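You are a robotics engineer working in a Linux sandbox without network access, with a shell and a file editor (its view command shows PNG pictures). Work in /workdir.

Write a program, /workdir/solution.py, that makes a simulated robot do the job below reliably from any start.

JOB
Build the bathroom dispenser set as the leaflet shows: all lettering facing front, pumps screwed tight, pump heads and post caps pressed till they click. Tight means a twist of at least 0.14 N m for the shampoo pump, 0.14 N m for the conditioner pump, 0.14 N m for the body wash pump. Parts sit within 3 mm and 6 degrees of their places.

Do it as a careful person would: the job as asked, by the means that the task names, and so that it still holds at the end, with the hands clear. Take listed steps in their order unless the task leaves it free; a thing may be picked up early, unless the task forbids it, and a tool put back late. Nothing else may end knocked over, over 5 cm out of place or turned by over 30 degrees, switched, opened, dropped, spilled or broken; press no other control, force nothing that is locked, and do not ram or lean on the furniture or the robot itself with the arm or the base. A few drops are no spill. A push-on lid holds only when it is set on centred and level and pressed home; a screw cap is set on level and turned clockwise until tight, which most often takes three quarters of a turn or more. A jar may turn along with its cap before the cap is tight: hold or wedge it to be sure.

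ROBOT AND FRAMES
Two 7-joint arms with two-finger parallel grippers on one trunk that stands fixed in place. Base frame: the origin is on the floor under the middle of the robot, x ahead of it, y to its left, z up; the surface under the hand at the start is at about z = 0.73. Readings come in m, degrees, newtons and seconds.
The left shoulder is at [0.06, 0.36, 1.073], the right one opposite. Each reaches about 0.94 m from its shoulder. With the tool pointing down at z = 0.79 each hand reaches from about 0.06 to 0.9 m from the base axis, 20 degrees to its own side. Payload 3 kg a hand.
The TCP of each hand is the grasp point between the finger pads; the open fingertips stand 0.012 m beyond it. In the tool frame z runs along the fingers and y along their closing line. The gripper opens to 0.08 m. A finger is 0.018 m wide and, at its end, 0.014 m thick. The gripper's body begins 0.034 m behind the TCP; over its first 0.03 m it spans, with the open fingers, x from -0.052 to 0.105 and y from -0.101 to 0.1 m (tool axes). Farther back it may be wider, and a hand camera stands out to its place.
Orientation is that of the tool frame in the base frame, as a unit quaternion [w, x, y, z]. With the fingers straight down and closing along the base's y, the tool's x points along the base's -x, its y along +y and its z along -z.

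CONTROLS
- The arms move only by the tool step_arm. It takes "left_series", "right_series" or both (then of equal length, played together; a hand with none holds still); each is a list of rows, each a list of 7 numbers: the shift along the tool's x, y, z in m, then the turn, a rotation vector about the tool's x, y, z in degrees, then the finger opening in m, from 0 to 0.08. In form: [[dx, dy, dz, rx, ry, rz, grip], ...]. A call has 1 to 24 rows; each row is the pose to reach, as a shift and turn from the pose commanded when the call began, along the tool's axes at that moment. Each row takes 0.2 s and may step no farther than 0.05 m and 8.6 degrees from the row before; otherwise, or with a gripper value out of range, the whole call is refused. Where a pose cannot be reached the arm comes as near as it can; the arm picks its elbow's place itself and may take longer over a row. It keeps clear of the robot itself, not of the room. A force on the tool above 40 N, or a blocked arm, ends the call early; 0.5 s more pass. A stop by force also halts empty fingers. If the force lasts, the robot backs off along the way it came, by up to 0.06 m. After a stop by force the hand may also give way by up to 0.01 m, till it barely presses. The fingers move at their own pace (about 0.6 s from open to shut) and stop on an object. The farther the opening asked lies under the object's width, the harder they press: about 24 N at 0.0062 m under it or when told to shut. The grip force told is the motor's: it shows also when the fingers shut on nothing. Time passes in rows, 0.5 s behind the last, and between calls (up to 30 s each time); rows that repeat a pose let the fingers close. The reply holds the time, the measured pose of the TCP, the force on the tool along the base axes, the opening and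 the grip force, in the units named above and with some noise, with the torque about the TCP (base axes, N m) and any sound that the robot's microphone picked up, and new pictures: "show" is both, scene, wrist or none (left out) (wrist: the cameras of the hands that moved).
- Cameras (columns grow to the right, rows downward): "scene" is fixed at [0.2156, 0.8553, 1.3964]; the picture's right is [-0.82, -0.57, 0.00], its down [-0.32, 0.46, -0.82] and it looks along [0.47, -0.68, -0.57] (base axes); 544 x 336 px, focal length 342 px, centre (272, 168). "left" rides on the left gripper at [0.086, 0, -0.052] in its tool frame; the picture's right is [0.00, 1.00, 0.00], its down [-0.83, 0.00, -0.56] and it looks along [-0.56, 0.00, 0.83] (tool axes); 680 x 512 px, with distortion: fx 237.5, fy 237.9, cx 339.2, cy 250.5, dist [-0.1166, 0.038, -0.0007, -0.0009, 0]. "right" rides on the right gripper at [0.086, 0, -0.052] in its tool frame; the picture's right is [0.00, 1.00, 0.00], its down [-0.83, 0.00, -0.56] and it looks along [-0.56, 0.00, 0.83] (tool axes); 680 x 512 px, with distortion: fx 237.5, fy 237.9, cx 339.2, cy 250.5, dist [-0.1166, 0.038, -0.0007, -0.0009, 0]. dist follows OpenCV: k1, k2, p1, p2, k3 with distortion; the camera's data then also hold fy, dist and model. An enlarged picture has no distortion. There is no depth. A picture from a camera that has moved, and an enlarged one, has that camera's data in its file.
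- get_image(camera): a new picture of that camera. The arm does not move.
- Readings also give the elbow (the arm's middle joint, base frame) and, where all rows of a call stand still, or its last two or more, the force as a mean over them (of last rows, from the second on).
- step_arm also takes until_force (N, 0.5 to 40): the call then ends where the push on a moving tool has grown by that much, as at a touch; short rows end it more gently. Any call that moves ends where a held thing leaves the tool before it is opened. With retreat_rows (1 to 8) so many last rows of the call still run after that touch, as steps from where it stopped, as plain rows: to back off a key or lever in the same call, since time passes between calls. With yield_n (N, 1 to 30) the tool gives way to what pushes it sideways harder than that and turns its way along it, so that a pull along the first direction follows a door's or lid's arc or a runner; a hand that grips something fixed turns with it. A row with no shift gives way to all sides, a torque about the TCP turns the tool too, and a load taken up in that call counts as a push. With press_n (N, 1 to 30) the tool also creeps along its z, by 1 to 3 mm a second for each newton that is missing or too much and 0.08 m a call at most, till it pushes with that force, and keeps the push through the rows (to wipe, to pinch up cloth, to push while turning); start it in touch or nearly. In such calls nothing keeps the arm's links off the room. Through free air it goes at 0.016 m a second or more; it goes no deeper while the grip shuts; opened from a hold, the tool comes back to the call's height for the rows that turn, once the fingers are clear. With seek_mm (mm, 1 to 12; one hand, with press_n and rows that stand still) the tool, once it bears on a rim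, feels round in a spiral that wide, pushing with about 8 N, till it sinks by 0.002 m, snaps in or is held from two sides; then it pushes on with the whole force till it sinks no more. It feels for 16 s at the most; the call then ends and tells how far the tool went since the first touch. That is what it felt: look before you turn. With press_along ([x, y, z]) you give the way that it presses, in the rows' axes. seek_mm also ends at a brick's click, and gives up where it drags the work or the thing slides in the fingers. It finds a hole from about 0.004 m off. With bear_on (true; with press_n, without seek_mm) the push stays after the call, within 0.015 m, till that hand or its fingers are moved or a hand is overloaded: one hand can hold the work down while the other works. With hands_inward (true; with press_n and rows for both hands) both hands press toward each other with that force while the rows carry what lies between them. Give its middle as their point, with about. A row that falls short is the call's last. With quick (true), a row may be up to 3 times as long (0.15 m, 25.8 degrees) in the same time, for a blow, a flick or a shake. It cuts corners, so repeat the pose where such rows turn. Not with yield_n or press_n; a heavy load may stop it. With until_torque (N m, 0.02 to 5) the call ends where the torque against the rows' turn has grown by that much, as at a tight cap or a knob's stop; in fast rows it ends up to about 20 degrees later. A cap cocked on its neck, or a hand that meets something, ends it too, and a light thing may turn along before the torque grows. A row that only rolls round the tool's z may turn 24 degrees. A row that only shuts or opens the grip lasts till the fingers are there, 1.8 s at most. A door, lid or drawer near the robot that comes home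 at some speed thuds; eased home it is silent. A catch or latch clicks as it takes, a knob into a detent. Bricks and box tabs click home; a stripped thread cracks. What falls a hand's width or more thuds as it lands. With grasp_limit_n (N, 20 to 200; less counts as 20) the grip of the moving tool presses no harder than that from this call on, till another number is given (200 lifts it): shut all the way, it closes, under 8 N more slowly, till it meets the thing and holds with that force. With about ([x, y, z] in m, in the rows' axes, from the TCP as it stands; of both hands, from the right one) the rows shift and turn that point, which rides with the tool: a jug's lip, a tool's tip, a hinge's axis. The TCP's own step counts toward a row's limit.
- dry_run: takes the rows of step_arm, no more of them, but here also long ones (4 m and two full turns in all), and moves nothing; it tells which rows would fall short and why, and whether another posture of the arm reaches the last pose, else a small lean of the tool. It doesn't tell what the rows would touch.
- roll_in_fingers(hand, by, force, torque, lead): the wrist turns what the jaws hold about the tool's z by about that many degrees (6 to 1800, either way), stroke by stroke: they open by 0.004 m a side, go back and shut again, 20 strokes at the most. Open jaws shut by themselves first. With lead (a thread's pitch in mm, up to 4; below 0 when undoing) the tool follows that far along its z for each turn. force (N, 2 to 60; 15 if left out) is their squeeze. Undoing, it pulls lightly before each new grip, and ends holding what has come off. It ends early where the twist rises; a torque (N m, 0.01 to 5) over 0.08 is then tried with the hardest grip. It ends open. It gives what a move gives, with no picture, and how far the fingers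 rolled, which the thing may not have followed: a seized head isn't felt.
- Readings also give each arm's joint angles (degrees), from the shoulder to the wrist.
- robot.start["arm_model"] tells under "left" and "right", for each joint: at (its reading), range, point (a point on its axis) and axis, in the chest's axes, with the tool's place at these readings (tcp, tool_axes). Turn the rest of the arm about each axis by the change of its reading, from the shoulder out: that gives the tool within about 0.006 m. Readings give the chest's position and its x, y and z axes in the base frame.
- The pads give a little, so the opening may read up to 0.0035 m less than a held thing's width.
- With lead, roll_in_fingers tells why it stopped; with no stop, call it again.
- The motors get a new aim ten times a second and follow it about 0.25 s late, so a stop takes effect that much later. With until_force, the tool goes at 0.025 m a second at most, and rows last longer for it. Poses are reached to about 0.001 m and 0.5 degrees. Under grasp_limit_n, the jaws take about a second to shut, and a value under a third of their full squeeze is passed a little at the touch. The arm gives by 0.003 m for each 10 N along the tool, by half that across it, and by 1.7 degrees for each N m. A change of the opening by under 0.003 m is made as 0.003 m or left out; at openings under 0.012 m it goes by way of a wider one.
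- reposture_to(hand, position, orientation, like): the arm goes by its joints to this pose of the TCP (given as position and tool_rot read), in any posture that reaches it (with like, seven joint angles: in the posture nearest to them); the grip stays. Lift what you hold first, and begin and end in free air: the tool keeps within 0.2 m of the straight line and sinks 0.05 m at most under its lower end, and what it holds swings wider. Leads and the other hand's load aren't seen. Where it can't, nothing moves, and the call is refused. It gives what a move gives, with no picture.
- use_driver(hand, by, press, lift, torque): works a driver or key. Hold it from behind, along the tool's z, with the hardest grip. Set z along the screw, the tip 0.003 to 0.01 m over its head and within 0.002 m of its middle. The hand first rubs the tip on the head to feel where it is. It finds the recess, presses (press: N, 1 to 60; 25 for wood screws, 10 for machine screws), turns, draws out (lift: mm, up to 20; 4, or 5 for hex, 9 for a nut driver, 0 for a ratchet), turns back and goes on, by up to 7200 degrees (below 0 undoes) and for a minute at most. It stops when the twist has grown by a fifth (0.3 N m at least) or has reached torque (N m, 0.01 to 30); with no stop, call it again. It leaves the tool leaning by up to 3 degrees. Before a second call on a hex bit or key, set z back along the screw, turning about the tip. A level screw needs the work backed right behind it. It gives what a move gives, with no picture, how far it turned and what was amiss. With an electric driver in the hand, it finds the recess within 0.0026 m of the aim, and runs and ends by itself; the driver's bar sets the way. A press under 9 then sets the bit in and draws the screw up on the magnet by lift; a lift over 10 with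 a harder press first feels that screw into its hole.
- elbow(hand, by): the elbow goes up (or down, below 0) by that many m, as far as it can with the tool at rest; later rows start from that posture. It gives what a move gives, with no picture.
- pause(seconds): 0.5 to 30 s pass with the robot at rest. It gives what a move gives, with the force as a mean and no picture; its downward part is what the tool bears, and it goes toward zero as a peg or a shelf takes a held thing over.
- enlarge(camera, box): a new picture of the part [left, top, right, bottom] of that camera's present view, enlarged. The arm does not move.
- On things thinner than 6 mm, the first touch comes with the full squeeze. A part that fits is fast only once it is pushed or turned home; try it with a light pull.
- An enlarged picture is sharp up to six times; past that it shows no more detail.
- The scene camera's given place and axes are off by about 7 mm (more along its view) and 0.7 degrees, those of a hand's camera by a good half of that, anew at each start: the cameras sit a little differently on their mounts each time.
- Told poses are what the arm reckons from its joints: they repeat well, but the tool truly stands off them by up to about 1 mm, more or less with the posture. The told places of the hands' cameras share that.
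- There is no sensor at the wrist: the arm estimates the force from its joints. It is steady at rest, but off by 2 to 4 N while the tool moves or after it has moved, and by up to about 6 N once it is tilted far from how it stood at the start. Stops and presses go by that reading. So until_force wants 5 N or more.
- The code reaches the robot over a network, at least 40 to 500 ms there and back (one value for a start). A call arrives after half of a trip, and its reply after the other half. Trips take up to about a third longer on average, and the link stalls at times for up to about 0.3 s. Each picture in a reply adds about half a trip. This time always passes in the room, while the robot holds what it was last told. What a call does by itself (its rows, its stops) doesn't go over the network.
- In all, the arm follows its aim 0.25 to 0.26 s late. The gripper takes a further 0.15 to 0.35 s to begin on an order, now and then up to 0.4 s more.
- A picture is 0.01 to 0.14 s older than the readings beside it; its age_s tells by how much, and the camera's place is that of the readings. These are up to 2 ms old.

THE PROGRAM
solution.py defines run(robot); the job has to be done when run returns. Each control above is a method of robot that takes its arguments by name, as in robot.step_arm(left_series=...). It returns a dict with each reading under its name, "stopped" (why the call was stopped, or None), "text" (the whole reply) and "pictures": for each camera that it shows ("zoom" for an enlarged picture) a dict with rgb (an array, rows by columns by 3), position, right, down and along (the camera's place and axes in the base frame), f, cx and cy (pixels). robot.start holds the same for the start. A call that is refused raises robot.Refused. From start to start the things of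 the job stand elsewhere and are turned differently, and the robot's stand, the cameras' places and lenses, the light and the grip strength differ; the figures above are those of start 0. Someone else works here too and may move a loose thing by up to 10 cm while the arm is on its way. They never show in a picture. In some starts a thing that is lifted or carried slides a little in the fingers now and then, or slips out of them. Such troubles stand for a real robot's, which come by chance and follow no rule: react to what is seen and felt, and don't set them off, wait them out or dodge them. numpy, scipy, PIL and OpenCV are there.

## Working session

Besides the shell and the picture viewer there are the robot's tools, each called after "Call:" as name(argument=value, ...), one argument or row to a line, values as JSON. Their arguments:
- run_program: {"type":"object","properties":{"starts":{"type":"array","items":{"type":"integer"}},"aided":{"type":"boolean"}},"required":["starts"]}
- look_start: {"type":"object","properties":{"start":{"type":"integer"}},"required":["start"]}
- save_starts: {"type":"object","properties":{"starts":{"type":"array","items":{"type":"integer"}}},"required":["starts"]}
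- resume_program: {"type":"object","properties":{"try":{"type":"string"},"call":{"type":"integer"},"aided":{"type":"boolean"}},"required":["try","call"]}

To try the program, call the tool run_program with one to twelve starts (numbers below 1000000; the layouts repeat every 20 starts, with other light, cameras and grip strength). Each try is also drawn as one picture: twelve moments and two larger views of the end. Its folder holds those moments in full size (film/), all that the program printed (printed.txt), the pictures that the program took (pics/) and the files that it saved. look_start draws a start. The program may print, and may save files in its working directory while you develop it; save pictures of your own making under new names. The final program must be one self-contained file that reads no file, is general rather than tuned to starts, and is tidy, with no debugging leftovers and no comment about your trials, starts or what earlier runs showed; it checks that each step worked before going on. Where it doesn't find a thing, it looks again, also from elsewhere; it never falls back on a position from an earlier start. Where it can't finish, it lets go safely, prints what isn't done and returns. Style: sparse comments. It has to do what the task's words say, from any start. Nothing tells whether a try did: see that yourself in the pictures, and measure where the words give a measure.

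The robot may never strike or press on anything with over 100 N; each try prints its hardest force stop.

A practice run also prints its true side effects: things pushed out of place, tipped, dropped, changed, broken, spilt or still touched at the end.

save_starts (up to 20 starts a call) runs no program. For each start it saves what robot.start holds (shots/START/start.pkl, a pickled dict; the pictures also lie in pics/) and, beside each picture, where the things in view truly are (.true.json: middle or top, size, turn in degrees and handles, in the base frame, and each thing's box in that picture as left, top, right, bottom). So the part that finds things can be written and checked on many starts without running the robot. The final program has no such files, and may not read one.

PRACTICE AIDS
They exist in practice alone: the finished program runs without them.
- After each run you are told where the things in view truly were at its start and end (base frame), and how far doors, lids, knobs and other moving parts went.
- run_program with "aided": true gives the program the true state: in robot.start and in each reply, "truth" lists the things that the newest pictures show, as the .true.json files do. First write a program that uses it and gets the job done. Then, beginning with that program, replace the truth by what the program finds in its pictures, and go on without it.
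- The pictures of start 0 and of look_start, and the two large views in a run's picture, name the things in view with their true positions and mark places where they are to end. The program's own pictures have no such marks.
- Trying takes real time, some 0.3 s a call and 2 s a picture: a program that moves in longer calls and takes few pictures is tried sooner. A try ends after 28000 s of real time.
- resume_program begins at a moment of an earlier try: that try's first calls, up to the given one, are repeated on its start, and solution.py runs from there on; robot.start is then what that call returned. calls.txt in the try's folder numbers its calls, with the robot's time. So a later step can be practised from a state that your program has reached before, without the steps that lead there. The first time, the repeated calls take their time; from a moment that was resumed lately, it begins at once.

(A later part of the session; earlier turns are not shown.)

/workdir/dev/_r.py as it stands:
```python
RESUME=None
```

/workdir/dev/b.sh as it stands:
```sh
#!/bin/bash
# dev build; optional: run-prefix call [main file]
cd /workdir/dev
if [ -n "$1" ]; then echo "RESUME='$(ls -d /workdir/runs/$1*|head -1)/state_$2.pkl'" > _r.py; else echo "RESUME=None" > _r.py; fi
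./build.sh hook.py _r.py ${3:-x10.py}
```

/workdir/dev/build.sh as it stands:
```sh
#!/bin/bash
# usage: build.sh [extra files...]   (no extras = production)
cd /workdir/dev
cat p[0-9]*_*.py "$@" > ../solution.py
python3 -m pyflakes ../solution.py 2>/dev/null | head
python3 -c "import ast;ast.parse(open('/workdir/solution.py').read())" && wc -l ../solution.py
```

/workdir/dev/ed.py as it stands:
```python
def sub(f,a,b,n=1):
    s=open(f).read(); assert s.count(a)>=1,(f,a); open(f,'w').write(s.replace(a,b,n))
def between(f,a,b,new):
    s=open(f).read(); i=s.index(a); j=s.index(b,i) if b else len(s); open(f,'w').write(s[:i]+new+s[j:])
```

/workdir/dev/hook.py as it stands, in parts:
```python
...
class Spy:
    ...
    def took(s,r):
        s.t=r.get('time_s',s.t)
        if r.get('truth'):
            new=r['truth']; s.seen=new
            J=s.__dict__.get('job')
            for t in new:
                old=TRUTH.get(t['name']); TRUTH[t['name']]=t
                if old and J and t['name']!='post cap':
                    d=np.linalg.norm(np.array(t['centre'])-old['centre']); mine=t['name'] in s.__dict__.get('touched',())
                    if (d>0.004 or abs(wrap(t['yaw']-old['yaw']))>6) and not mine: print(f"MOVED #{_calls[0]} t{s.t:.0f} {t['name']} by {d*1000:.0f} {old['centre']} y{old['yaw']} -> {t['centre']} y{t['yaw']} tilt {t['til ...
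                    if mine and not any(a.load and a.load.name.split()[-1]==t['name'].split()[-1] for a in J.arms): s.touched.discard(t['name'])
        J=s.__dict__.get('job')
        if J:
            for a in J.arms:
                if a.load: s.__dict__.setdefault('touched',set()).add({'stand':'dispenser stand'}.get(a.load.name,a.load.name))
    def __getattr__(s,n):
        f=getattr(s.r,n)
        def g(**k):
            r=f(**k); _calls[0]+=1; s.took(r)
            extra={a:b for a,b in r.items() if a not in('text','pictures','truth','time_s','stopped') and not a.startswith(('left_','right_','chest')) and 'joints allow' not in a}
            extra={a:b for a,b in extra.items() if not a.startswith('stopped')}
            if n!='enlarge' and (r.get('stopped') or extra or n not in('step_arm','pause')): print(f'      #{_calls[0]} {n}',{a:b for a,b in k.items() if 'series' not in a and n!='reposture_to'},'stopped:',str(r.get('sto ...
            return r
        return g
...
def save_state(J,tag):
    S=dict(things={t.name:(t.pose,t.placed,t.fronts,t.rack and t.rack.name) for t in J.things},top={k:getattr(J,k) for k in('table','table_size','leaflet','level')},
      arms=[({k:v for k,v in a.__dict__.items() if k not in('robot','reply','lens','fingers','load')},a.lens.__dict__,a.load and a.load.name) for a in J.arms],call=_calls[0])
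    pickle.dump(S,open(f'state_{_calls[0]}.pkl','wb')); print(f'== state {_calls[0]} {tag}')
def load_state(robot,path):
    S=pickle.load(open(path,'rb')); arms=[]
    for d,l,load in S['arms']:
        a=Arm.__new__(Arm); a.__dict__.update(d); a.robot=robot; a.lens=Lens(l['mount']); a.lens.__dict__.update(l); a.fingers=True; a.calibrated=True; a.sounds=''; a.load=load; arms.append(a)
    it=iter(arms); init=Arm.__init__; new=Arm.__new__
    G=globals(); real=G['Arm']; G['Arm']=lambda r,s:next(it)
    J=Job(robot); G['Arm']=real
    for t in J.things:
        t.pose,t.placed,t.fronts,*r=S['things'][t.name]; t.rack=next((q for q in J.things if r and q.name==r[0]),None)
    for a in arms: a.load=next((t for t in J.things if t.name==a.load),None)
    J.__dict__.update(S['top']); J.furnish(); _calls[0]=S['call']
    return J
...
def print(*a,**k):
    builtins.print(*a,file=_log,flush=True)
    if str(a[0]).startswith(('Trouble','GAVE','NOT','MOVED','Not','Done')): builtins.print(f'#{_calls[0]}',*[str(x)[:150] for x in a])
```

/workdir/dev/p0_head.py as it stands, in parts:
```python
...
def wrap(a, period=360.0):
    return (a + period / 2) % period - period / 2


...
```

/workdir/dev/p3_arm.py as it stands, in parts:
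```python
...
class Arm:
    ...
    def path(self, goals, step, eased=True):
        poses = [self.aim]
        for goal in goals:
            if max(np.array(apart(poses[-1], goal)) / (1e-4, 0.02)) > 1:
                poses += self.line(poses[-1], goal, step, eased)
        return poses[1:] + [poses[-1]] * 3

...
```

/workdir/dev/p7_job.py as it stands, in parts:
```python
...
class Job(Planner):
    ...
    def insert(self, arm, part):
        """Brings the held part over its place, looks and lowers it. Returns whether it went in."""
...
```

Call:
run_program(
  starts=[0,1,2,3],
  aided=true,
)

```text
start 0: the program crashed; ended at 510 s after 243 calls; force stops 0; side effects: none; picture: runs/025_start0/film.png
truly, at the start (base frame, m): dispenser stand middle [0.662, 0.017, 0.794], turned -174.0 degrees; shampoo bottle middle [0.559, 0.572, 0.791], turned 22.0 degrees; shampoo name plate middle [0.592, 0.309, 0.748], turned -83.0 degrees; conditioner bottle middle [0.753, 0.161, 0.791], turned 62.0 degrees; conditioner name plate middle [0.602, 0.228, 0.748], turned -83.0 degrees; body wash bottle middle [0.813, 0.582, 0.791], turned -77.0 degrees; body wash name plate middle [0.582, 0.391, 0.748], turned -83.0 degrees; lock bar middle [0.723, 0.38, 0.746], turned -77.0 degrees; shampoo pump middle [0.782, -0.137, 0.806], turned -73.0 degrees; shampoo pump head middle [0.652, -0.248, 0.74], turned -107.0 degrees; conditioner pump middle [0.798, -0.193, 0.806], turned -73.0 degrees; conditioner pump head middle [0.622, -0.089, 0.74], turned -111.0 degrees; body wash pump middle [0.815, -0.249, 0.806], turned -73.0 degrees; body wash pump head middle [0.547, -0.153, 0.74], turned -24.0 degrees; post cap middle [0.712, -0.186, 0.739],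 turned -58.0 degrees; post cap middle [0.716, -0.076, 0.739], turned -90.0 degrees
truly, at the end (base frame, m): dispenser stand middle [0.662, 0.017, 0.794], turned -174.0 degrees; shampoo bottle middle [0.725, 0.008, 0.803], turned -172.0 degrees; shampoo name plate middle [0.592, 0.309, 0.748], turned -83.0 degrees; conditioner bottle middle [0.664, 0.002, 0.803], turned -174.0 degrees; conditioner name plate middle [0.602, 0.228, 0.748], turned -83.0 degrees; body wash bottle middle [0.602, -0.005, 0.803], turned -174.0 degrees; body wash name plate middle [0.582, 0.391, 0.748], turned -83.0 degrees; lock bar middle [0.664, 0.001, 0.843], turned 6.0 degrees; shampoo pump middle [0.725, 0.008, 0.827], turned -53.0 degrees; shampoo pump head middle [0.652, -0.248, 0.74], turned -107.0 degrees; conditioner pump middle [0.798, -0.193, 0.806], turned -73.0 degrees; conditioner pump head middle [0.622, -0.089, 0.74], turned -111.0 degrees; body wash pump middle [0.815, -0.249, 0.806], turned -73.0 degrees; body wash pump head middle [0.547, -0.153, 0.74], turned -24.0 degrees; post cap middle [0.769, 0.013, 0.857], turned -79.0 degrees; post cap middle [0.558, -0.009, 0.857], turned 106.0 degrees
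#44 MOVED #44 t112 shampoo bottle by 10 [0.559, 0.573, 0.791] y22.0 -> [0.558, 0.573, 0.801] y22.0 tilt 0
#73 MOVED #73 t164 conditioner bottle by 10 [0.753, 0.16, 0.791] y62.0 -> [0.753, 0.161, 0.801] y62.0 tilt 0
#101 MOVED #101 t217 body wash bottle by 10 [0.812, 0.582, 0.791] y-77.0 -> [0.812, 0.582, 0.801] y-77.0 tilt 0
#128 MOVED #128 t270 lock bar by 9 [0.723, 0.38, 0.746] y-77.0 -> [0.723, 0.38, 0.755] y-77.0 tilt 0
#205 MOVED #205 t410 shampoo pump by 100 [0.782, -0.137, 0.807] y-73.0 -> [0.782, -0.137, 0.907] y-73.0 tilt 0
#223 MOVED #223 t446 shampoo pump by 0 [0.726, 0.008, 0.833] y-70.0 -> [0.726, 0.008, 0.833] y-124.0 tilt 0
#224 MOVED #224 t452 shampoo pump by 1 [0.726, 0.008, 0.833] y-124.0 -> [0.726, 0.008, 0.832] y68.0 tilt 1
#225 MOVED #225 t456 shampoo pump by 1 [0.726, 0.008, 0.832] y68.0 -> [0.726, 0.008, 0.831] y4.0 tilt 0
#231 MOVED #231 t477 shampoo pump by 2 [0.726, 0.009, 0.831] y5.0 -> [0.725, 0.008, 0.83] y-163.0 tilt 0
#232 MOVED #232 t482 shampoo pump by 1 [0.725, 0.008, 0.83] y-163.0 -> [0.725, 0.009, 0.829] y77.0 tilt 0
#238 MOVED #238 t503 shampoo pump by 1 [0.725, 0.008, 0.829] y77.0 -> [0.725, 0.008, 0.828] y-54.0 tilt 0
Traceback (most recent call last):
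  File "solution.py", line 1796, in run
    try: J.assemble() if RESUME else J.build()
                                     ~~~~~~~^^
  File "solution.py", line 1707, in build
    self.assemble()
    ~~~~~~~~~~~~~^^
  File "solution.py", line 1712, in assemble
    self.persist(self.install, part)
    ~~~~~~~~~~~~^^^^^^^^^^^^^^^^^^^^
  File "solution.py", line 1698, in persist
    return step(*args)
  File "solution.py", line 1785, in _install2
    save_state(self,'before '+part.name); return _install(self,part)
    ~~~~~~~~~~^^^^^^^^^^^^^^^^^^^^^^^^^^
  File "solution.py", line 1770, in save_state
    pickle.dump(S,open(f'state_{_calls[0]}.pkl','wb')); print(f'== state {_calls[0]} {tag}')
    ~~~~~~~~~~~^^^^^^^^^^^^^^^^^^^^^^^^^^^^^^^^^^^^^^^
_pickle.PicklingError: Can't pickle <class '<run_path>.PumpRack'>: import of module '<run_path>' failed

start 1: the program crashed; ended at 545 s after 255 calls; force stops 0; side effects: none; picture: runs/025_start1/film.png
truly, at the start (base frame, m): dispenser stand middle [0.51, -0.096, 0.794], turned 6.0 degrees; shampoo bottle middle [0.659, 0.052, 0.791], turned -39.0 degrees; shampoo name plate middle [0.427, 0.21, 0.748], turned -86.0 degrees; conditioner bottle middle [0.537, 0.399, 0.791], turned 46.0 degrees; conditioner name plate middle [0.432, 0.129, 0.748], turned -86.0 degrees; body wash bottle middle [0.781, 0.188, 0.791], turned 95.0 degrees; body wash name plate middle [0.421, 0.292, 0.748], turned -86.0 degrees; lock bar middle [0.537, 0.171, 0.746], turned -67.0 degrees; shampoo pump middle [0.655, -0.234, 0.806], turned -109.0 degrees; shampoo pump head middle [0.543, -0.295, 0.74], turned -2.0 degrees; conditioner pump middle [0.636, -0.289, 0.806], turned -109.0 degrees; conditioner pump head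 middle [0.451, -0.202, 0.74], turned -88.0 degrees; body wash pump middle [0.617, -0.343, 0.806], turned -109.0 degrees; body wash pump head middle [0.408, -0.305, 0.74], turned 13.0 degrees; post cap middle [0.51, -0.228, 0.739], turned -58.0 degrees; post cap middle [0.543, -0.366, 0.739], turned -122.0 degrees
truly, at the end (base frame, m): dispenser stand middle [0.521, -0.061, 0.794], turned -60.0 degrees; shampoo bottle middle [0.504, 0.001, 0.803], turned -61.0 degrees; shampoo name plate middle [0.427, 0.21, 0.748], turned -86.0 degrees; conditioner bottle middle [0.535, -0.053, 0.803], turned -60.0 degrees; conditioner name plate middle [0.432, 0.129, 0.748], turned -86.0 degrees; body wash bottle middle [0.566, -0.106, 0.803], turned -60.0 degrees; body wash name plate middle [0.421, 0.292, 0.748], turned -86.0 degrees; lock bar middle [0.536, -0.053, 0.843], turned -60.0 degrees; shampoo pump middle [0.504, 0.001, 0.827], turned -140.0 degrees; shampoo pump head middle [0.543, -0.295, 0.74], turned -2.0 degrees; conditioner pump middle [0.636, -0.289, 0.806], turned -109.0 degrees; conditioner pump head middle [0.451, -0.202, 0.74], turned -88.0 degrees; body wash pump middle [0.617, -0.343, 0.806], turned -109.0 degrees; body wash pump head middle [0.408, -0.305, 0.74], turned 13.0 degrees; post cap middle [0.588, -0.144, 0.857], turned -40.0 degrees; post cap middle [0.482, 0.039, 0.857], turned -119.0 degrees
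#42 MOVED #42 t105 dispenser stand by 15 [0.51, -0.096, 0.794] y6.0 -> [0.51, -0.095, 0.809] y6.0 tilt 0
#58 MOVED #58 t140 shampoo bottle by 10 [0.659, 0.052, 0.791] y-39.0 -> [0.658, 0.052, 0.801] y-39.0 tilt 0
#86 MOVED #86 t192 conditioner bottle by 9 [0.537, 0.4, 0.791] y47.0 -> [0.536, 0.4, 0.8] y47.0 tilt 0
#112 MOVED #112 t240 body wash bottle by 10 [0.781, 0.187, 0.791] y94.0 -> [0.781, 0.187, 0.801] y94.0 tilt 0
#140 MOVED #140 t301 lock bar by 10 [0.536, 0.171, 0.746] y-67.0 -> [0.536, 0.172, 0.756] y-67.0 tilt 0
#212 MOVED #212 t430 shampoo pump by 99 [0.655, -0.233, 0.807] y-109.0 -> [0.655, -0.234, 0.906] y-108.0 tilt 0
#234 MOVED #234 t484 shampoo pump by 2 [0.504, 0.001, 0.833] y165.0 -> [0.505, 0.002, 0.832] y-3.0 tilt 1
#235 MOVED #235 t487 shampoo pump by 0 [0.505, 0.002, 0.832] y-3.0 -> [0.505, 0.002, 0.832] y-65.0 tilt 1
#236 MOVED #236 t489 shampoo pump by 2 [0.505, 0.002, 0.832] y-65.0 -> [0.504, 0.0, 0.831] y-121.0 tilt 1
#242 MOVED #242 t508 shampoo pump by 1 [0.504, 0.001, 0.831] y-121.0 -> [0.504, 0.001, 0.83] y-151.0 tilt 0
#243 MOVED #243 t513 shampoo pump by 1 [0.504, 0.001, 0.83] y-151.0 -> [0.505, 0.001, 0.829] y42.0 tilt 0
#244 MOVED #244 t518 shampoo pump by 0 [0.505, 0.001, 0.829] y42.0 -> [0.505, 0.001, 0.829] y-46.0 tilt 1
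#250 MOVED #250 t539 shampoo pump by 1 [0.504, 0.001, 0.828] y-46.0 -> [0.504, 0.002, 0.828] y-135.0 tilt 0
Traceback (most recent call last):
  File "solution.py", line 1796, in run
    try: J.assemble() if RESUME else J.build()
                                     ~~~~~~~^^
  File "solution.py", line 1707, in build
    self.assemble()
    ~~~~~~~~~~~~~^^
  File "solution.py", line 1712, in assemble
    self.persist(self.install, part)
    ~~~~~~~~~~~~^^^^^^^^^^^^^^^^^^^^
  File "solution.py", line 1698, in persist
    return step(*args)
  File "solution.py", line 1785, in _install2
    save_state(self,'before '+part.name); return _install(self,part)
    ~~~~~~~~~~^^^^^^^^^^^^^^^^^^^^^^^^^^
  File "solution.py", line 1770, in save_state
    pickle.dump(S,open(f'state_{_calls[0]}.pkl','wb')); print(f'== state {_calls[0]} {tag}')
    ~~~~~~~~~~~^^^^^^^^^^^^^^^^^^^^^^^^^^^^^^^^^^^^^^^
_pickle.PicklingError: Can't pickle <class '<run_path>.PumpRack'>: import of module '<run_path>' failed

start 2: the program crashed; ended at 657 s after 264 calls; force stops 0; side effects: none; picture: runs/025_start2/film.png
truly, at the start (base frame, m): dispenser stand middle [0.622, 0.021, 0.794], turned -159.0 degrees; shampoo bottle middle [0.676, 0.456, 0.791], turned 9.0 degrees; shampoo name plate middle [0.504, 0.432, 0.748], turned -98.0 degrees; conditioner bottle middle [0.497, 0.161, 0.791], turned 43.0 degrees; conditioner name plate middle [0.493, 0.35, 0.748], turned -98.0 degrees; body wash bottle middle [0.821, 0.374, 0.791], turned -16.0 degrees; body wash name plate middle [0.515, 0.513, 0.748], turned -98.0 degrees; lock bar middle [0.592, 0.389, 0.746], turned -100.0 degrees; shampoo pump middle [0.694, -0.165, 0.806], turned -107.0 degrees; shampoo pump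 head middle [0.559, -0.323, 0.74], turned -114.0 degrees; conditioner pump middle [0.677, -0.221, 0.806], turned -107.0 degrees; conditioner pump head middle [0.473, -0.102, 0.74], turned -84.0 degrees; body wash pump middle [0.661, -0.276, 0.806], turned -107.0 degrees; body wash pump head middle [0.434, -0.204, 0.74], turned -169.0 degrees; post cap middle [0.55, -0.156, 0.739], turned -106.0 degrees; post cap middle [0.547, -0.245, 0.739], turned -60.0 degrees
truly, at the end (base frame, m): dispenser stand middle [0.599, 0.041, 0.794], turned -100.0 degrees; shampoo bottle middle [0.626, 0.099, 0.803], turned -98.0 degrees; shampoo name plate middle [0.504, 0.432, 0.748], turned -98.0 degrees; conditioner bottle middle [0.614, 0.038, 0.803], turned -101.0 degrees; conditioner name plate middle [0.493, 0.35, 0.748], turned -98.0 degrees; body wash bottle middle [0.604, -0.024, 0.803], turned -100.0 degrees; body wash name plate middle [0.515, 0.513, 0.748], turned -98.0 degrees; lock bar middle [0.615, 0.037, 0.843], turned 80.0 degrees; shampoo pump middle [0.626, 0.099, 0.827], turned -140.0 degrees; shampoo pump head middle [0.559, -0.323, 0.74], turned -114.0 degrees; conditioner pump middle [0.677, -0.221, 0.806], turned -107.0 degrees; conditioner pump head middle [0.473, -0.102, 0.74], turned -84.0 degrees; body wash pump middle [0.661, -0.276, 0.806], turned -107.0 degrees; body wash pump head middle [0.434, -0.204, 0.74], turned -169.0 degrees; post cap middle [0.596, -0.066, 0.857], turned -135.0 degrees; post cap middle [0.633, 0.142, 0.857], turned -58.0 degrees
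#45 MOVED #45 t132 dispenser stand by 15 [0.621, 0.022, 0.794] y-159.0 -> [0.622, 0.021, 0.809] y-159.0 tilt 0
#59 MOVED #59 t164 shampoo bottle by 9 [0.676, 0.456, 0.791] y9.0 -> [0.676, 0.456, 0.8] y9.0 tilt 0
#92 MOVED #92 t247 conditioner bottle by 10 [0.497, 0.16, 0.791] y43.0 -> [0.497, 0.16, 0.801] y43.0 tilt 0
#121 MOVED #121 t310 body wash bottle by 10 [0.821, 0.374, 0.791] y-16.0 -> [0.821, 0.374, 0.801] y-16.0 tilt 0
#148 MOVED #148 t372 lock bar by 9 [0.591, 0.389, 0.746] y-100.0 -> [0.591, 0.389, 0.755] y-100.0 tilt 0
#222 MOVED #222 t528 shampoo pump by 100 [0.694, -0.165, 0.807] y-107.0 -> [0.694, -0.165, 0.907] y-107.0 tilt 0
#245 MOVED #245 t594 shampoo pump by 1 [0.626, 0.098, 0.834] y-157.0 -> [0.626, 0.099, 0.833] y35.0 tilt 0
#246 MOVED #246 t598 shampoo pump by 2 [0.626, 0.099, 0.833] y35.0 -> [0.626, 0.098, 0.831] y-77.0 tilt 1
#252 MOVED #252 t622 shampoo pump by 1 [0.626, 0.099, 0.831] y-76.0 -> [0.626, 0.099, 0.83] y116.0 tilt 0
#253 MOVED #253 t626 shampoo pump by 1 [0.626, 0.099, 0.83] y116.0 -> [0.626, 0.098, 0.829] y4.0 tilt 1
#259 MOVED #259 t649 shampoo pump by 1 [0.626, 0.099, 0.829] y4.0 -> [0.626, 0.099, 0.828] y-140.0 tilt 0
Traceback (most recent call last):
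  File "solution.py", line 1796, in run
    try: J.assemble() if RESUME else J.build()
                                     ~~~~~~~^^
  File "solution.py", line 1707, in build
    self.assemble()
    ~~~~~~~~~~~~~^^
  File "solution.py", line 1712, in assemble
    self.persist(self.install, part)
    ~~~~~~~~~~~~^^^^^^^^^^^^^^^^^^^^
  File "solution.py", line 1698, in persist
    return step(*args)
  File "solution.py", line 1785, in _install2
    save_state(self,'before '+part.name); return _install(self,part)
    ~~~~~~~~~~^^^^^^^^^^^^^^^^^^^^^^^^^^
  File "solution.py", line 1770, in save_state
    pickle.dump(S,open(f'state_{_calls[0]}.pkl','wb')); print(f'== state {_calls[0]} {tag}')
    ~~~~~~~~~~~^^^^^^^^^^^^^^^^^^^^^^^^^^^^^^^^^^^^^^^
_pickle.PicklingError: Can't pickle <class '<run_path>.PumpRack'>: import of module '<run_path>' failed

start 3: the program crashed; ended at 640 s after 290 calls; force stops 0; side effects: none; picture: runs/025_start3/film.png
truly, at the start (base frame, m): dispenser stand middle [0.675, -0.168, 0.794], turned -176.0 degrees; shampoo bottle middle [0.701, 0.277, 0.791], turned -95.0 degrees; shampoo name plate middle [0.505, 0.208, 0.748], turned -80.0 degrees; conditioner bottle middle [0.63, -0.004, 0.791], turned 37.0 degrees; conditioner name plate middle [0.519, 0.127, 0.748], turned -80.0 degrees; body wash bottle middle [0.638, 0.375, 0.791], turned 130.0 degrees; body wash name plate middle [0.491, 0.289, 0.748], turned -80.0 degrees; lock bar middle [0.6, 0.165, 0.746], turned -91.0 degrees; shampoo pump middle [0.758, -0.325, 0.806], turned -125.0 degrees; shampoo pump head middle [0.567, -0.478, 0.74], turned -71.0 degrees; conditioner pump middle [0.725, -0.373, 0.806], turned -125.0 degrees; conditioner pump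 head middle [0.545, -0.284, 0.74], turned -70.0 degrees; body wash pump middle [0.691, -0.42, 0.806], turned -125.0 degrees; body wash pump head middle [0.512, -0.382, 0.74], turned -86.0 degrees; post cap middle [0.605, -0.276, 0.739], turned -88.0 degrees; post cap middle [0.588, -0.422, 0.739], turned 90.0 degrees
truly, at the end (base frame, m): dispenser stand middle [0.54, -0.1, 0.794], turned -100.0 degrees; shampoo bottle middle [0.566, -0.041, 0.803], turned -98.0 degrees; shampoo name plate middle [0.505, 0.208, 0.748], turned -80.0 degrees; conditioner bottle middle [0.556, -0.103, 0.803], turned -100.0 degrees; conditioner name plate middle [0.519, 0.127, 0.748], turned -80.0 degrees; body wash bottle middle [0.545, -0.164, 0.803], turned -100.0 degrees; body wash name plate middle [0.491, 0.289, 0.748], turned -80.0 degrees; lock bar middle [0.557, -0.102, 0.843], turned -100.0 degrees; shampoo pump middle [0.566, -0.041, 0.828], turned -156.0 degrees; shampoo pump head middle [0.567, -0.478, 0.74], turned -71.0 degrees; conditioner pump middle [0.725, -0.373, 0.806], turned -125.0 degrees; conditioner pump head middle [0.545, -0.284, 0.74], turned -70.0 degrees; body wash pump middle [0.691, -0.42, 0.806], turned -125.0 degrees; body wash pump head middle [0.512, -0.382, 0.74], turned -86.0 degrees; post cap middle [0.538, -0.207, 0.857], turned -74.0 degrees; post cap middle [0.574, 0.002, 0.857], turned 99.0 degrees
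ioner bottle by 10 [0.63, -0.004, 0.791] y37.0 -> [0.63, -0.003, 0.801] y37.0 tilt 0
#67 MOVED #67 t191 dispenser stand by 14 [0.675, -0.168, 0.794] y-176.0 -> [0.675, -0.168, 0.808] y-176.0 tilt 0
#83 MOVED #83 t226 shampoo bottle by 10 [0.7, 0.277, 0.791] y-96.0 -> [0.7, 0.277, 0.801] y-96.0 tilt 0
#108 MOVED #108 t268 conditioner bottle by 10 [0.7, 0.061, 0.791] y-120.0 -> [0.7, 0.061, 0.801] y-120.0 tilt 0
#137 MOVED #137 t324 body wash bottle by 9 [0.638, 0.375, 0.792] y130.0 -> [0.639, 0.376, 0.801] y130.0 tilt 0
#153 MOVED #153 t362 body wash bottle by 10 [0.62, 0.36, 0.791] y-150.0 -> [0.62, 0.36, 0.801] y-150.0 tilt 0
#180 MOVED #180 t414 lock bar by 10 [0.601, 0.165, 0.746] y-91.0 -> [0.601, 0.165, 0.756] y-91.0 tilt 0
#253 MOVED #253 t542 shampoo pump by 99 [0.758, -0.325, 0.807] y-125.0 -> [0.758, -0.325, 0.906] y-125.0 tilt 0
#271 MOVED #271 t581 shampoo pump by 1 [0.567, -0.041, 0.833] y176.0 -> [0.567, -0.041, 0.832] y8.0 tilt 0
#272 MOVED #272 t584 shampoo pump by 1 [0.567, -0.041, 0.832] y8.0 -> [0.567, -0.042, 0.831] y-104.0 tilt 0
#278 MOVED #278 t606 shampoo pump by 1 [0.567, -0.042, 0.831] y-104.0 -> [0.567, -0.042, 0.83] y88.0 tilt 0
#279 MOVED #279 t610 shampoo pump by 1 [0.567, -0.042, 0.83] y88.0 -> [0.567, -0.041, 0.829] y-24.0 tilt 0
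#285 MOVED #285 t634 shampoo pump by 1 [0.567, -0.042, 0.829] y-24.0 -> [0.567, -0.041, 0.828] y-158.0 tilt 0
Traceback (most recent call last):
  File "solution.py", line 1796, in run
    try: J.assemble() if RESUME else J.build()
                                     ~~~~~~~^^
  File "solution.py", line 1707, in build
    self.assemble()
    ~~~~~~~~~~~~~^^
  File "solution.py", line 1712, in assemble
    self.persist(self.install, part)
    ~~~~~~~~~~~~^^^^^^^^^^^^^^^^^^^^
  File "solution.py", line 1698, in persist
    return step(*args)
  File "solution.py", line 1785, in _install2
    save_state(self,'before '+part.name); return _install(self,part)
    ~~~~~~~~~~^^^^^^^^^^^^^^^^^^^^^^^^^^
  File "solution.py", line 1770, in save_state
    pickle.dump(S,open(f'state_{_calls[0]}.pkl','wb')); print(f'== state {_calls[0]} {tag}')
    ~~~~~~~~~~~^^^^^^^^^^^^^^^^^^^^^^^^^^^^^^^^^^^^^^^
_pickle.PicklingError: Can't pickle <class '<run_path>.PumpRack'>: import of module '<run_path>' failed
```

```bash
cd /workdir/dev; cat > /tmp/e.py <<'E'
import sys; sys.path.insert(0,'/workdir/dev')
from ed import *
sub('hook.py',"not in('robot','reply','lens','fingers','load')}","not in('robot','reply','lens','fingers','load','source')}")
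sub('hook.py',"a.calibrated=True;","a.calibrated=True; a.source=None;")
between('hook.py',"            J=s.__dict__.get('job')\n            for t in new:","    def __getattr__","""            tcps=[np.array(r[k+'_position']) for k in('left','right') if k+'_position' in r]
            s.tcps=tcps or s.__dict__.get('tcps',[])
            for k,t in enumerate(new):
                key=t['name']+str(sum(q['name']==t['name'] for q in new[:k])) if t['name']!='post cap' or sum(q['name']=='post cap' for q in new)==2 else None
                old=TRUTH.get(key); TRUTH[key]=t; t['far']=min([np.linalg.norm(p-t['centre']) for p in s.tcps]+[1])>.075
                if key and old and t['far'] and old['far']:
                    d=np.linalg.norm(np.array(t['centre'])-old['centre'])
                    if d>0.004 or abs(wrap(t['yaw']-old['yaw']))>6 or abs(t['tilt']-old['tilt'])>6: print(f"MOVED t{s.t:.0f} {t['name']} by {d*1000:.0f} {old['centre']} y{old['yaw']} -> {t['centre']} y{t['yaw']} tilt {t['tilt']}")
""")
E
python3 /tmp/e.py; ls ../runs/025_start*/state_* | tr '\n' ' '; grep -h -A12 "before shampoo pump" ../runs/025_start0/log.txt | cut -c1-170 | head -40; ./b.sh 025_start0 197
```

```text
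../runs/025_start0/state_122.pkl ../runs/025_start0/state_149.pkl ../runs/025_start0/state_175.pkl ../runs/025_start0/state_200.pkl ../runs/025_start0/state_243.pkl ../runs/025_start0/state_36.pkl ../runs/025_start0/state_65.pkl ../runs/025_start0/state_94.pkl ../runs/025_start1/state_106.pkl ../runs/025_start1/state_133.pkl ../runs/025_start1/state_160.pkl ../runs/025_start1/state_185.pkl ../runs/025_start1/state_207.pkl ../runs/025_start1/state_255.pkl ../runs/025_start1/state_49.pkl ../runs/025_start1/state_77.pkl ../runs/025_start2/state_112.pkl ../runs/025_start2/state_141.pkl ../runs/025_start2/state_170.pkl ../runs/025_start2/state_195.pkl ../runs/025_start2/state_217.pkl ../runs/025_start2/state_264.pkl ../runs/025_start2/state_52.pkl ../runs/025_start2/state_80.pkl ../runs/025_start3/state_102.pkl ../runs/025_start3/state_128.pkl ../runs/025_start3/state_174.pkl ../runs/025_start3/state_200.pkl ../runs/025_start3/state_226.pkl ../runs/025_start3/state_248.pkl ../runs/025_start3/state_290.pkl ../runs/025_start3/state_74.pkl == state 200 before shampoo pump
  #200 v41 t398 c38 pick shampoo pump (779.9 -136.5 830.0 y-73.4 t0.0) right 0.069 (0.0 0.0 15.0 y180.0 t180.0) -136 
  #202 v42 t402 c38 sight shampoo pump (782.1 -137.5 830.0 y-73.4 t0.0) 0.774  | err 0.1 -0.5 -0.3 y0.0 truetilt 0
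  #203 v42 t406 c38 felt   0.4 left [-0.5  1.1  0. ] 
  #204 v42 t408 c38 gripped   31.300 24.300 
MOVED #205 t410 shampoo pump by 100 [0.782, -0.137, 0.807] y-73.0 -> [0.782, -0.137, 0.907] y-73.0 tilt 0
  #207 v43 t413 c38 sight shampoo pump (725.7 8.8 960.6 y-54.1 t0.6) 0.843 hold (0.5 0.2 0.1 y0.0 t0.5)  | err 0.8 -0.4 -0.8 y0.0 truetilt 0
  #208 v44 t413 c38 sight stand (661.2 17.5 730.3 y-174.0 t0.0) 0.854  | err -0.8 0.5 -0.2 y0.0 truetilt 0
  #209 v45 t413 c38 sight shampoo bottle (725.1 8.2 741.9 y-173.9 t0.0) 0.746  | err 0.1 0.2 0.8 y0.1 truetilt 0
  #211 v45 t419 c38 felt   0.8 left [-1.7  0.5  0.7] 
  #212 v45 t420 c38 bears   [ 0.7 -0.2  0. ] [-2.   0.7  0.6] 0 
  #213 v45 t421 c38 bears   [ 0.6 -0.1 -0.1] [-2.1  0.8  0.7] 0 
  #214 v45 t422 c38 bears   [ 0.7 -0.1  0.3] [-2.2  0.8  1.3] 0 
1795 ../solution.py
```

```bash
cd /workdir/dev; ./b.sh 025_start0 200
```

```text
1795 ../solution.py
```

Call:
resume_program(
  try="025_start0",
  call=200,
  aided=true,
)

```text
start 0: the program ran to its end; ended at 1202 s after 338 calls; force stops 0; side effects: none; picture: runs/026_start0/film.png
truly, at the start (base frame, m): dispenser stand middle [0.662, 0.017, 0.794], turned -174.0 degrees; shampoo bottle middle [0.559, 0.572, 0.791], turned 22.0 degrees; shampoo name plate middle [0.592, 0.309, 0.748], turned -83.0 degrees; conditioner bottle middle [0.753, 0.161, 0.791], turned 62.0 degrees; conditioner name plate middle [0.602, 0.228, 0.748], turned -83.0 degrees; body wash bottle middle [0.813, 0.582, 0.791], turned -77.0 degrees; body wash name plate middle [0.582, 0.391, 0.748], turned -83.0 degrees; lock bar middle [0.723, 0.38, 0.746], turned -77.0 degrees; shampoo pump middle [0.782, -0.137, 0.806], turned -73.0 degrees; shampoo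 pump head middle [0.652, -0.248, 0.74], turned -107.0 degrees; conditioner pump middle [0.798, -0.193, 0.806], turned -73.0 degrees; conditioner pump head middle [0.622, -0.089, 0.74], turned -111.0 degrees; body wash pump middle [0.815, -0.249, 0.806], turned -73.0 degrees; body wash pump head middle [0.547, -0.153, 0.74], turned -24.0 degrees; post cap middle [0.712, -0.186, 0.739], turned -58.0 degrees; post cap middle [0.716, -0.076, 0.739], turned -90.0 degrees
truly, at the end (base frame, m): dispenser stand middle [0.662, 0.017, 0.794], turned -174.0 degrees; shampoo bottle middle [0.725, 0.008, 0.803], turned -173.0 degrees; shampoo name plate middle [0.72, 0.065, 0.756], turned -174.0 degrees; conditioner bottle middle [0.663, 0.001, 0.803], turned -173.0 degrees; conditioner name plate middle [0.657, 0.059, 0.756], turned -174.0 degrees; body wash bottle middle [0.602, -0.005, 0.803], turned -174.0 degrees; body wash name plate middle [0.595, 0.052, 0.756], turned -174.0 degrees; lock bar middle [0.664, 0.001, 0.843], turned 6.0 degrees; shampoo pump middle [0.725, 0.008, 0.827], turned -53.0 degrees; shampoo pump head middle [0.724, 0.02, 0.889], turned -174.0 degrees; conditioner pump middle [0.663, 0.001, 0.828], turned -49.0 degrees; conditioner pump head middle [0.662, 0.013, 0.889], turned -174.0 degrees; body wash pump middle [0.602, -0.005, 0.828], turned -50.0 degrees; body wash pump head middle [0.601, 0.007, 0.889], turned -175.0 degrees; post cap middle [0.769, 0.013, 0.857], turned -79.0 degrees; post cap middle [0.558, -0.009, 0.857], turned 106.0 degrees
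#386 MOVED t848 body wash pump head by 63 [0.547, -0.153, 0.74] y-24.0 -> [0.544, -0.216, 0.74] y-21.0 tilt 0
#387 Trouble: the body wash pump head is not where it was.
#538 NOT PLACED []
```

```bash
cd /workdir; grep -v "bears\|felt\|pressed" runs/026_start0/log.txt | cut -c1-175 | tail -90; ls -l --time-style=full-iso runs/026_start0/state_* | awk '{print $7,$9}' | sort
```

```text
  #287 v10 t623 c6 sight conditioner pump (662.9 1.8 851.5 y-174.0 t0.0) 0.756 placed (0.4 -0.4 0.3 y-0.0 t0.0)  | err -0.1 -0.2 -0.9 y0.0 truetilt 0
== state 287 before body wash pump
  #287 v10 t623 c6 pick body wash pump (813.1 -248.2 830.0 y-73.4 t0.0) right 0.042 (0.0 0.0 15.0 y180.0 t180.0) -127 
  #291 v11 t633 c6 sight body wash pump (815.4 -248.8 830.0 y-73.4 t0.0) 0.660  | err 0.4 0.2 -0.3 y0.0 truetilt 0
  #293 v11 t638 c6 gripped   31.300 24.000 
  #297 v12 t646 c7 sight body wash pump (603.2 -4.5 959.8 y-54.2 t0.3) 0.765 hold (0.3 0.5 0.2 y-0.0 t0.5)  | err 1.3 -0.6 -0.5 y0.0 truetilt 0
  #298 v13 t646 c7 sight stand (661.5 17.5 730.1 y-174.0 t0.0) 0.855  | err -0.5 0.5 -0.4 y-0.0 truetilt 0
  #299 v14 t646 c7 sight body wash bottle (602.1 -4.4 742.2 y-174.0 t0.0) 0.786  | err 0.1 0.6 1.1 y0.0 truetilt 0
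      #313 step_arm {'until_torque': 0.3} stopped: stopped in row 4 (right hand): the torque grew by the amount asked {}
  #313 v14 t681 c7 turned   191.769 870.8 [-1.1  0.   0.3] 1 
  #314 v14 t684 c7 turned   279.549 870.3 [-2.6 -0.5  1.1] 0 
  #321 v14 t712 c8 turned   559.208 867.6 [-1.   0.   1.3] 0 
      #328 step_arm {'until_torque': 0.3} stopped: stopped in row 2 (right hand): the torque grew by the amount asked {}
  #328 v14 t735 c8 turned   730.818 866.6 [-1.1 -0.9  1.1] 1 
      #329 step_arm {'until_torque': 0.3} stopped: stopped in row 3 (right hand): the torque grew by the amount asked {}
  #329 v14 t736 c8 turned   737.443 866.6 [-0.4  0.1  0.2] 2 
      #330 step_arm {'until_torque': 0.3} stopped: stopped in row 3 (right hand): the torque grew by the amount asked {}
  #330 v14 t737 c8 turned   744.972 866.6 [-0.4 -0.5  0.4] 3 
  #333 v15 t741 c8 sight body wash pump (601.4 -4.4 851.5 y-174.0 t0.0) 0.562 placed (0.1 -0.5 0.4 y-0.0 t0.0)  | err -0.6 0.6 -0.9 y-0.0 truetilt 0
== state 333 before shampoo pump head
  #333 v15 t741 c9 pick shampoo pump head (663.2 -252.2 730.1 y-106.2 t0.0) right 0.162 (0.0 0.0 17.0 y-62.0 t180.0) -43 
  #336 v16 t750 c9 sight shampoo pump head (663.9 -251.5 730.0 y-106.5 t0.0) 0.807  | err 0.5 -0.1 0.2 y0.5 truetilt 0
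  #338 v16 t756 c9 gripped   22.900 23.900 
  #342 v17 t763 c9 sight shampoo pump head (724.5 7.9 899.7 y-173.9 t0.4) 0.624 hold (-0.1 0.2 -0.2 y-0.2 t0.2)  | err 0.3 -0.2 -0.1 y0.1 truetilt 0
  #343 v18 t763 c10 sight stand (661.5 17.6 730.3 y-174.0 t0.0) 0.883  | err -0.5 0.6 -0.2 y-0.0 truetilt 0
  #344 v19 t763 c10 sight shampoo pump (725.4 8.3 851.3 y-174.0 t0.0) 0.832  | err 0.4 0.3 -0.0 y0.0 truetilt 0
      #352 step_arm {} stopped: None {'heard': 'snap'}
  #356 v20 t778 c10 sight shampoo pump head (725.6 8.3 878.3 y-173.7 t0.0) 0.818 placed (-0.8 -0.1 0.5 y0.3 t0.0)  | err 0.3 0.2 0.5 y0.3 truetilt 0
== state 356 before conditioner pump head
  #356 v20 t778 c11 pick conditioner pump head (633.0 -93.7 730.1 y-110.3 t0.0) right 0.956 (0.0 0.0 18.0 y62.0 t160.0) 67 
  #360 v21 t795 c11 sight conditioner pump head (633.2 -93.7 730.0 y-111.8 t0.0) 0.703  | err 0.1 -0.2 0.2 y-0.8 truetilt 0
  #362 v21 t801 c11 gripped   23.100 23.800 
  #367 v22 t813 c12 sight conditioner pump head (662.6 2.9 899.8 y-174.3 t0.7) 0.709 hold (0.0 -0.5 -0.2 y-0.0 t0.7)  | err -0.5 0.8 -0.2 y-0.3 truetilt 0
  #368 v23 t813 c12 sight stand (661.0 18.5 730.3 y-173.9 t0.0) 0.630  | err -1.0 0.5 -0.2 y0.1 truetilt 0
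  #369 v24 t813 c12 sight conditioner pump (662.8 1.4 851.6 y-173.9 t0.0) 0.816  | err -0.2 -0.6 -0.8 y0.0 truetilt 0
      #377 step_arm {} stopped: None {'heard': 'snap'}
  #381 v25 t828 c12 sight conditioner pump head (663.1 1.9 878.6 y-174.6 t0.0) 0.661 placed (-0.3 0.8 0.8 y-0.7 t0.0)  | err -0.0 0.7 -0.2 y-0.6 truetilt 1
== state 381 before body wash pump head
  #381 v25 t828 c12 pick body wash pump head (552.9 -141.5 730.1 y-24.1 t0.0) left 0.150 (0.0 0.0 17.0 y-118.0 t180.0) 128 
MOVED t848 body wash pump head by 63 [0.547, -0.153, 0.74] y-24.0 -> [0.544, -0.216, 0.74] y-21.0 tilt 0
  #387 v26 t848 c13 sight body wash pump head (561.8 -133.3 730.1 y-21.9 t0.0) 0.043  | err 13.4 71.6 0.3 y-0.9 truetilt 0
Trouble: the body wash pump head is not where it was.
  #407 v34 t883 c16 found stand (661.5 17.5 730.3 y-174.1 t0.0) 0.801  | err -0.5 0.5 -0.2 y-0.1 truetilt 0
  #407 v34 t883 c19 found body wash pump head (549.1 -205.4 730.1 y-26.4 t0.0)  | err -0.2 -0.1 0.3 y-5.4 truetilt 0
== state 407 before body wash pump head
  #407 v34 t883 c20 pick body wash pump head (549.1 -205.4 730.1 y-26.4 t0.0) left 0.152 (0.0 0.0 17.0 y-118.0 t180.0) 130 
  #410 v35 t899 c20 sight body wash pump head (547.5 -204.5 730.1 y-21.5 t0.0) 0.638  | err -0.8 0.4 0.3 y-0.5 truetilt 0
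  #412 v35 t905 c20 gripped   22.900 24.100 
  #416 v36 t916 c21 sight body wash pump head (603.5 -1.8 904.0 y-174.4 t0.2) 0.613 hold (-3.3 -2.3 3.7 y-0.1 t0.1)  | err 2.3 2.1 4.2 y-0.4 truetilt 0
  #417 v37 t916 c21 sight stand (660.9 16.9 730.3 y-174.1 t0.0) 0.869  | err -1.1 -0.1 -0.2 y-0.1 truetilt 0
  #418 v38 t916 c22 sight body wash pump (601.3 -5.3 851.7 y-174.1 t0.0) 0.797  | err -0.7 -0.3 -0.7 y0.0 truetilt 0
  #431 v39 t954 c23 sight body wash pump head (599.8 -5.6 900.4 y-173.2 t3.0) 0.620 hold (1.0 0.8 -0.1 y0.8 t2.9)  | err 1.6 1.6 3.0 y0.8 truetilt 0
  #432 v40 t954 c24 sight stand (660.9 17.0 730.2 y-174.1 t0.0) 0.882  | err -1.1 -0.0 -0.3 y-0.1 truetilt 0
  #433 v41 t954 c24 sight body wash pump (601.5 -5.7 851.6 y-174.1 t0.0) 0.770  | err -0.5 -0.7 -0.8 y0.0 truetilt 0
  #446 v42 t992 c25 sight body wash pump head (599.7 -7.8 896.1 y-174.3 t3.2) 0.598 hold (1.7 2.0 -4.1 y-0.2 t3.3)  | err -0.8 -1.5 -0.1 y0.7 truetilt 3
  #447 v43 t992 c25 sight stand (660.8 16.9 730.3 y-174.1 t0.0) 0.865  | err -1.2 -0.1 -0.2 y-0.1 truetilt 0
  #448 v44 t992 c26 sight body wash pump (601.8 -5.9 851.7 y-174.1 t0.0) 0.796  | err -0.2 -0.9 -0.6 y-0.0 truetilt 0
      #455 step_arm {} stopped: None {'heard': 'snap'}
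  #459 v45 t1007 c26 sight body wash pump head (601.9 -6.2 878.8 y-173.3 t0.0) 0.722 placed (-1.0 0.9 1.0 y0.8 t0.0)  | err -0.5 -1.3 -0.0 y1.7 truetilt 1
== state 459 before shampoo name plate
  #462 v46 t1016 c27 sight shampoo name plate (592.4 308.7 734.1 y-82.1 t0.0) 0.691  | err 0.4 -0.3 0.1 y0.9 truetilt 0
  #462 v46 t1016 c27 face shampoo name plate (592.4 308.7 734.1 y-82.1 t0.0) 0.166 2154.997 
  #462 v46 t1016 c27 pick shampoo name plate (592.4 308.7 734.1 y-82.1 t0.0) left 0.000 (-0.0 -5.3 34.1 y-90.0 t154.0) 61 
  #465 v47 t1027 c27 sight shampoo name plate (592.6 309.1 733.7 y-83.1 t0.0) 0.920  | err 0.6 0.1 -0.3 y-0.1 truetilt 0
  #467 v47 t1032 c27 gripped   49.000 24.200 
  #472 v48 t1050 c29 sight shampoo name plate (717.7 64.2 762.5 y-174.3 t0.2) 0.876 hold (-0.1 0.2 0.4 y0.1 t0.2)  | err -0.4 -0.7 0.5 y-0.3 truetilt 0
  #473 v49 t1050 c29 sight stand (661.0 17.1 730.7 y-174.1 t0.0) 0.665  | err -1.0 0.1 0.2 y-0.1 truetilt 0
  #481 v50 t1060 c29 sight shampoo name plate (718.9 63.4 742.9 y-174.2 t11.0) 0.758 placed (-0.3 0.8 0.2 y-0.1 t11.0)  | err 0.6 1.1 0.6 y-0.2 truetilt 0
  #489 v51 t1086 c30 sight shampoo name plate (718.4 64.5 742.1 y-174.2 t0.5) 0.909 placed (0.0 -0.2 -0.6 y-0.1 t0.5)  | err 0.5 -0.6 0.1 y-0.2 truetilt 0
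== state 489 before body wash name plate
  #493 v52 t1097 c31 sight body wash name plate (582.4 390.2 734.0 y-82.4 t0.0) 0.783  | err 0.4 -0.8 0.0 y0.6 truetilt 0
  #493 v52 t1097 c31 face body wash name plate (582.4 390.2 734.0 y-82.4 t0.0) 0.127 3059.769 
  #493 v52 t1097 c31 pick body wash name plate (582.4 390.2 734.0 y-82.4 t0.0) left 0.000 (-0.0 -5.3 34.1 y-90.0 t154.0) 50 
  #496 v53 t1107 c31 sight body wash name plate (582.5 390.5 733.7 y-83.2 t0.0) 0.864  | err 0.5 -0.5 -0.3 y-0.2 truetilt 0
  #498 v53 t1112 c31 gripped   49.000 24.300 
  #503 v54 t1130 c32 sight body wash name plate (594.8 51.3 762.4 y-174.2 t0.2) 0.835 hold (-0.4 0.4 0.4 y-0.0 t0.1)  | err -0.2 -0.7 0.4 y-0.2 truetilt 0
  #504 v55 t1130 c32 sight stand (661.4 17.1 730.8 y-173.9 t0.0) 0.667  | err -0.6 0.1 0.3 y0.1 truetilt 0
  #512 v56 t1140 c32 sight body wash name plate (595.2 51.5 742.2 y-174.0 t0.3) 0.894 placed (0.1 -0.2 -0.6 y-0.1 t0.3)  | err 0.2 -0.4 0.2 y-0.0 truetilt 0
== state 512 before conditioner name plate
  #515 v57 t1150 c34 sight conditioner name plate (602.4 227.6 734.1 y-82.1 t0.0) 0.649  | err 0.4 -0.4 0.1 y0.9 truetilt 0
  #515 v57 t1150 c34 face conditioner name plate (602.4 227.6 734.1 y-82.1 t0.0) 0.111 2157.852 
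  #515 v57 t1150 c34 pick conditioner name plate (602.4 227.6 734.1 y-82.1 t0.0) left 0.000 (-0.0 -5.3 34.1 y-90.0 t154.0) 71 
  #518 v58 t1161 c34 sight conditioner name plate (602.7 228.0 733.8 y-83.2 t0.0) 0.895  | err 0.7 -0.0 -0.2 y-0.2 truetilt 0
  #520 v58 t1166 c34 gripped   49.000 23.900 
  #525 v59 t1183 c35 sight conditioner name plate (657.4 58.2 762.5 y-173.7 t0.5) 0.872 hold (-0.8 -0.0 0.8 y-0.1 t0.5)  | err 0.3 -0.7 0.5 y0.3 truetilt 0
  #526 v60 t1183 c36 sight stand (661.6 17.8 731.1 y-173.9 t0.0) 0.627  | err -0.4 0.8 0.6 y0.1 truetilt 0
  #532 v61 t1190 c36 sight conditioner name plate (656.9 58.7 742.4 y-173.8 t1.1) 0.902 placed (0.3 -0.2 -0.7 y0.1 t1.1)  | err -0.1 -0.6 0.4 y0.2 truetilt 0
  #533 v62 t1190 c36 sight shampoo name plate (718.4 65.2 742.9 y-174.2 t0.3) 0.806 placed (0.5 -0.1 -0.3 y-0.2 t0.3)  | err -1.6 0.1 0.9 y-0.2 truetilt 0
  #534 v63 t1190 c36 sight body wash name plate (595.5 52.1 742.6 y-173.5 t0.6) 0.875 placed (0.1 -0.1 -0.5 y0.4 t0.6)  | err 0.5 0.2 0.6 y0.5 truetilt 0
NOT PLACED []
14:24:26.826464685 runs/026_start0/state_200.pkl
14:27:04.947589183 runs/026_start0/state_243.pkl
14:29:17.294214591 runs/026_start0/state_287.pkl
14:32:38.403385212 runs/026_start0/state_333.pkl
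14:33:52.420397280 runs/026_start0/state_356.pkl
14:35:25.266693581 runs/026_start0/state_381.pkl
14:36:59.373676058 runs/026_start0/state_407.pkl
14:41:59.163436385 runs/026_start0/state_459.pkl
14:43:57.750953983 runs/026_start0/state_489.pkl
14:45:30.467684371 runs/026_start0/state_512.pkl
```

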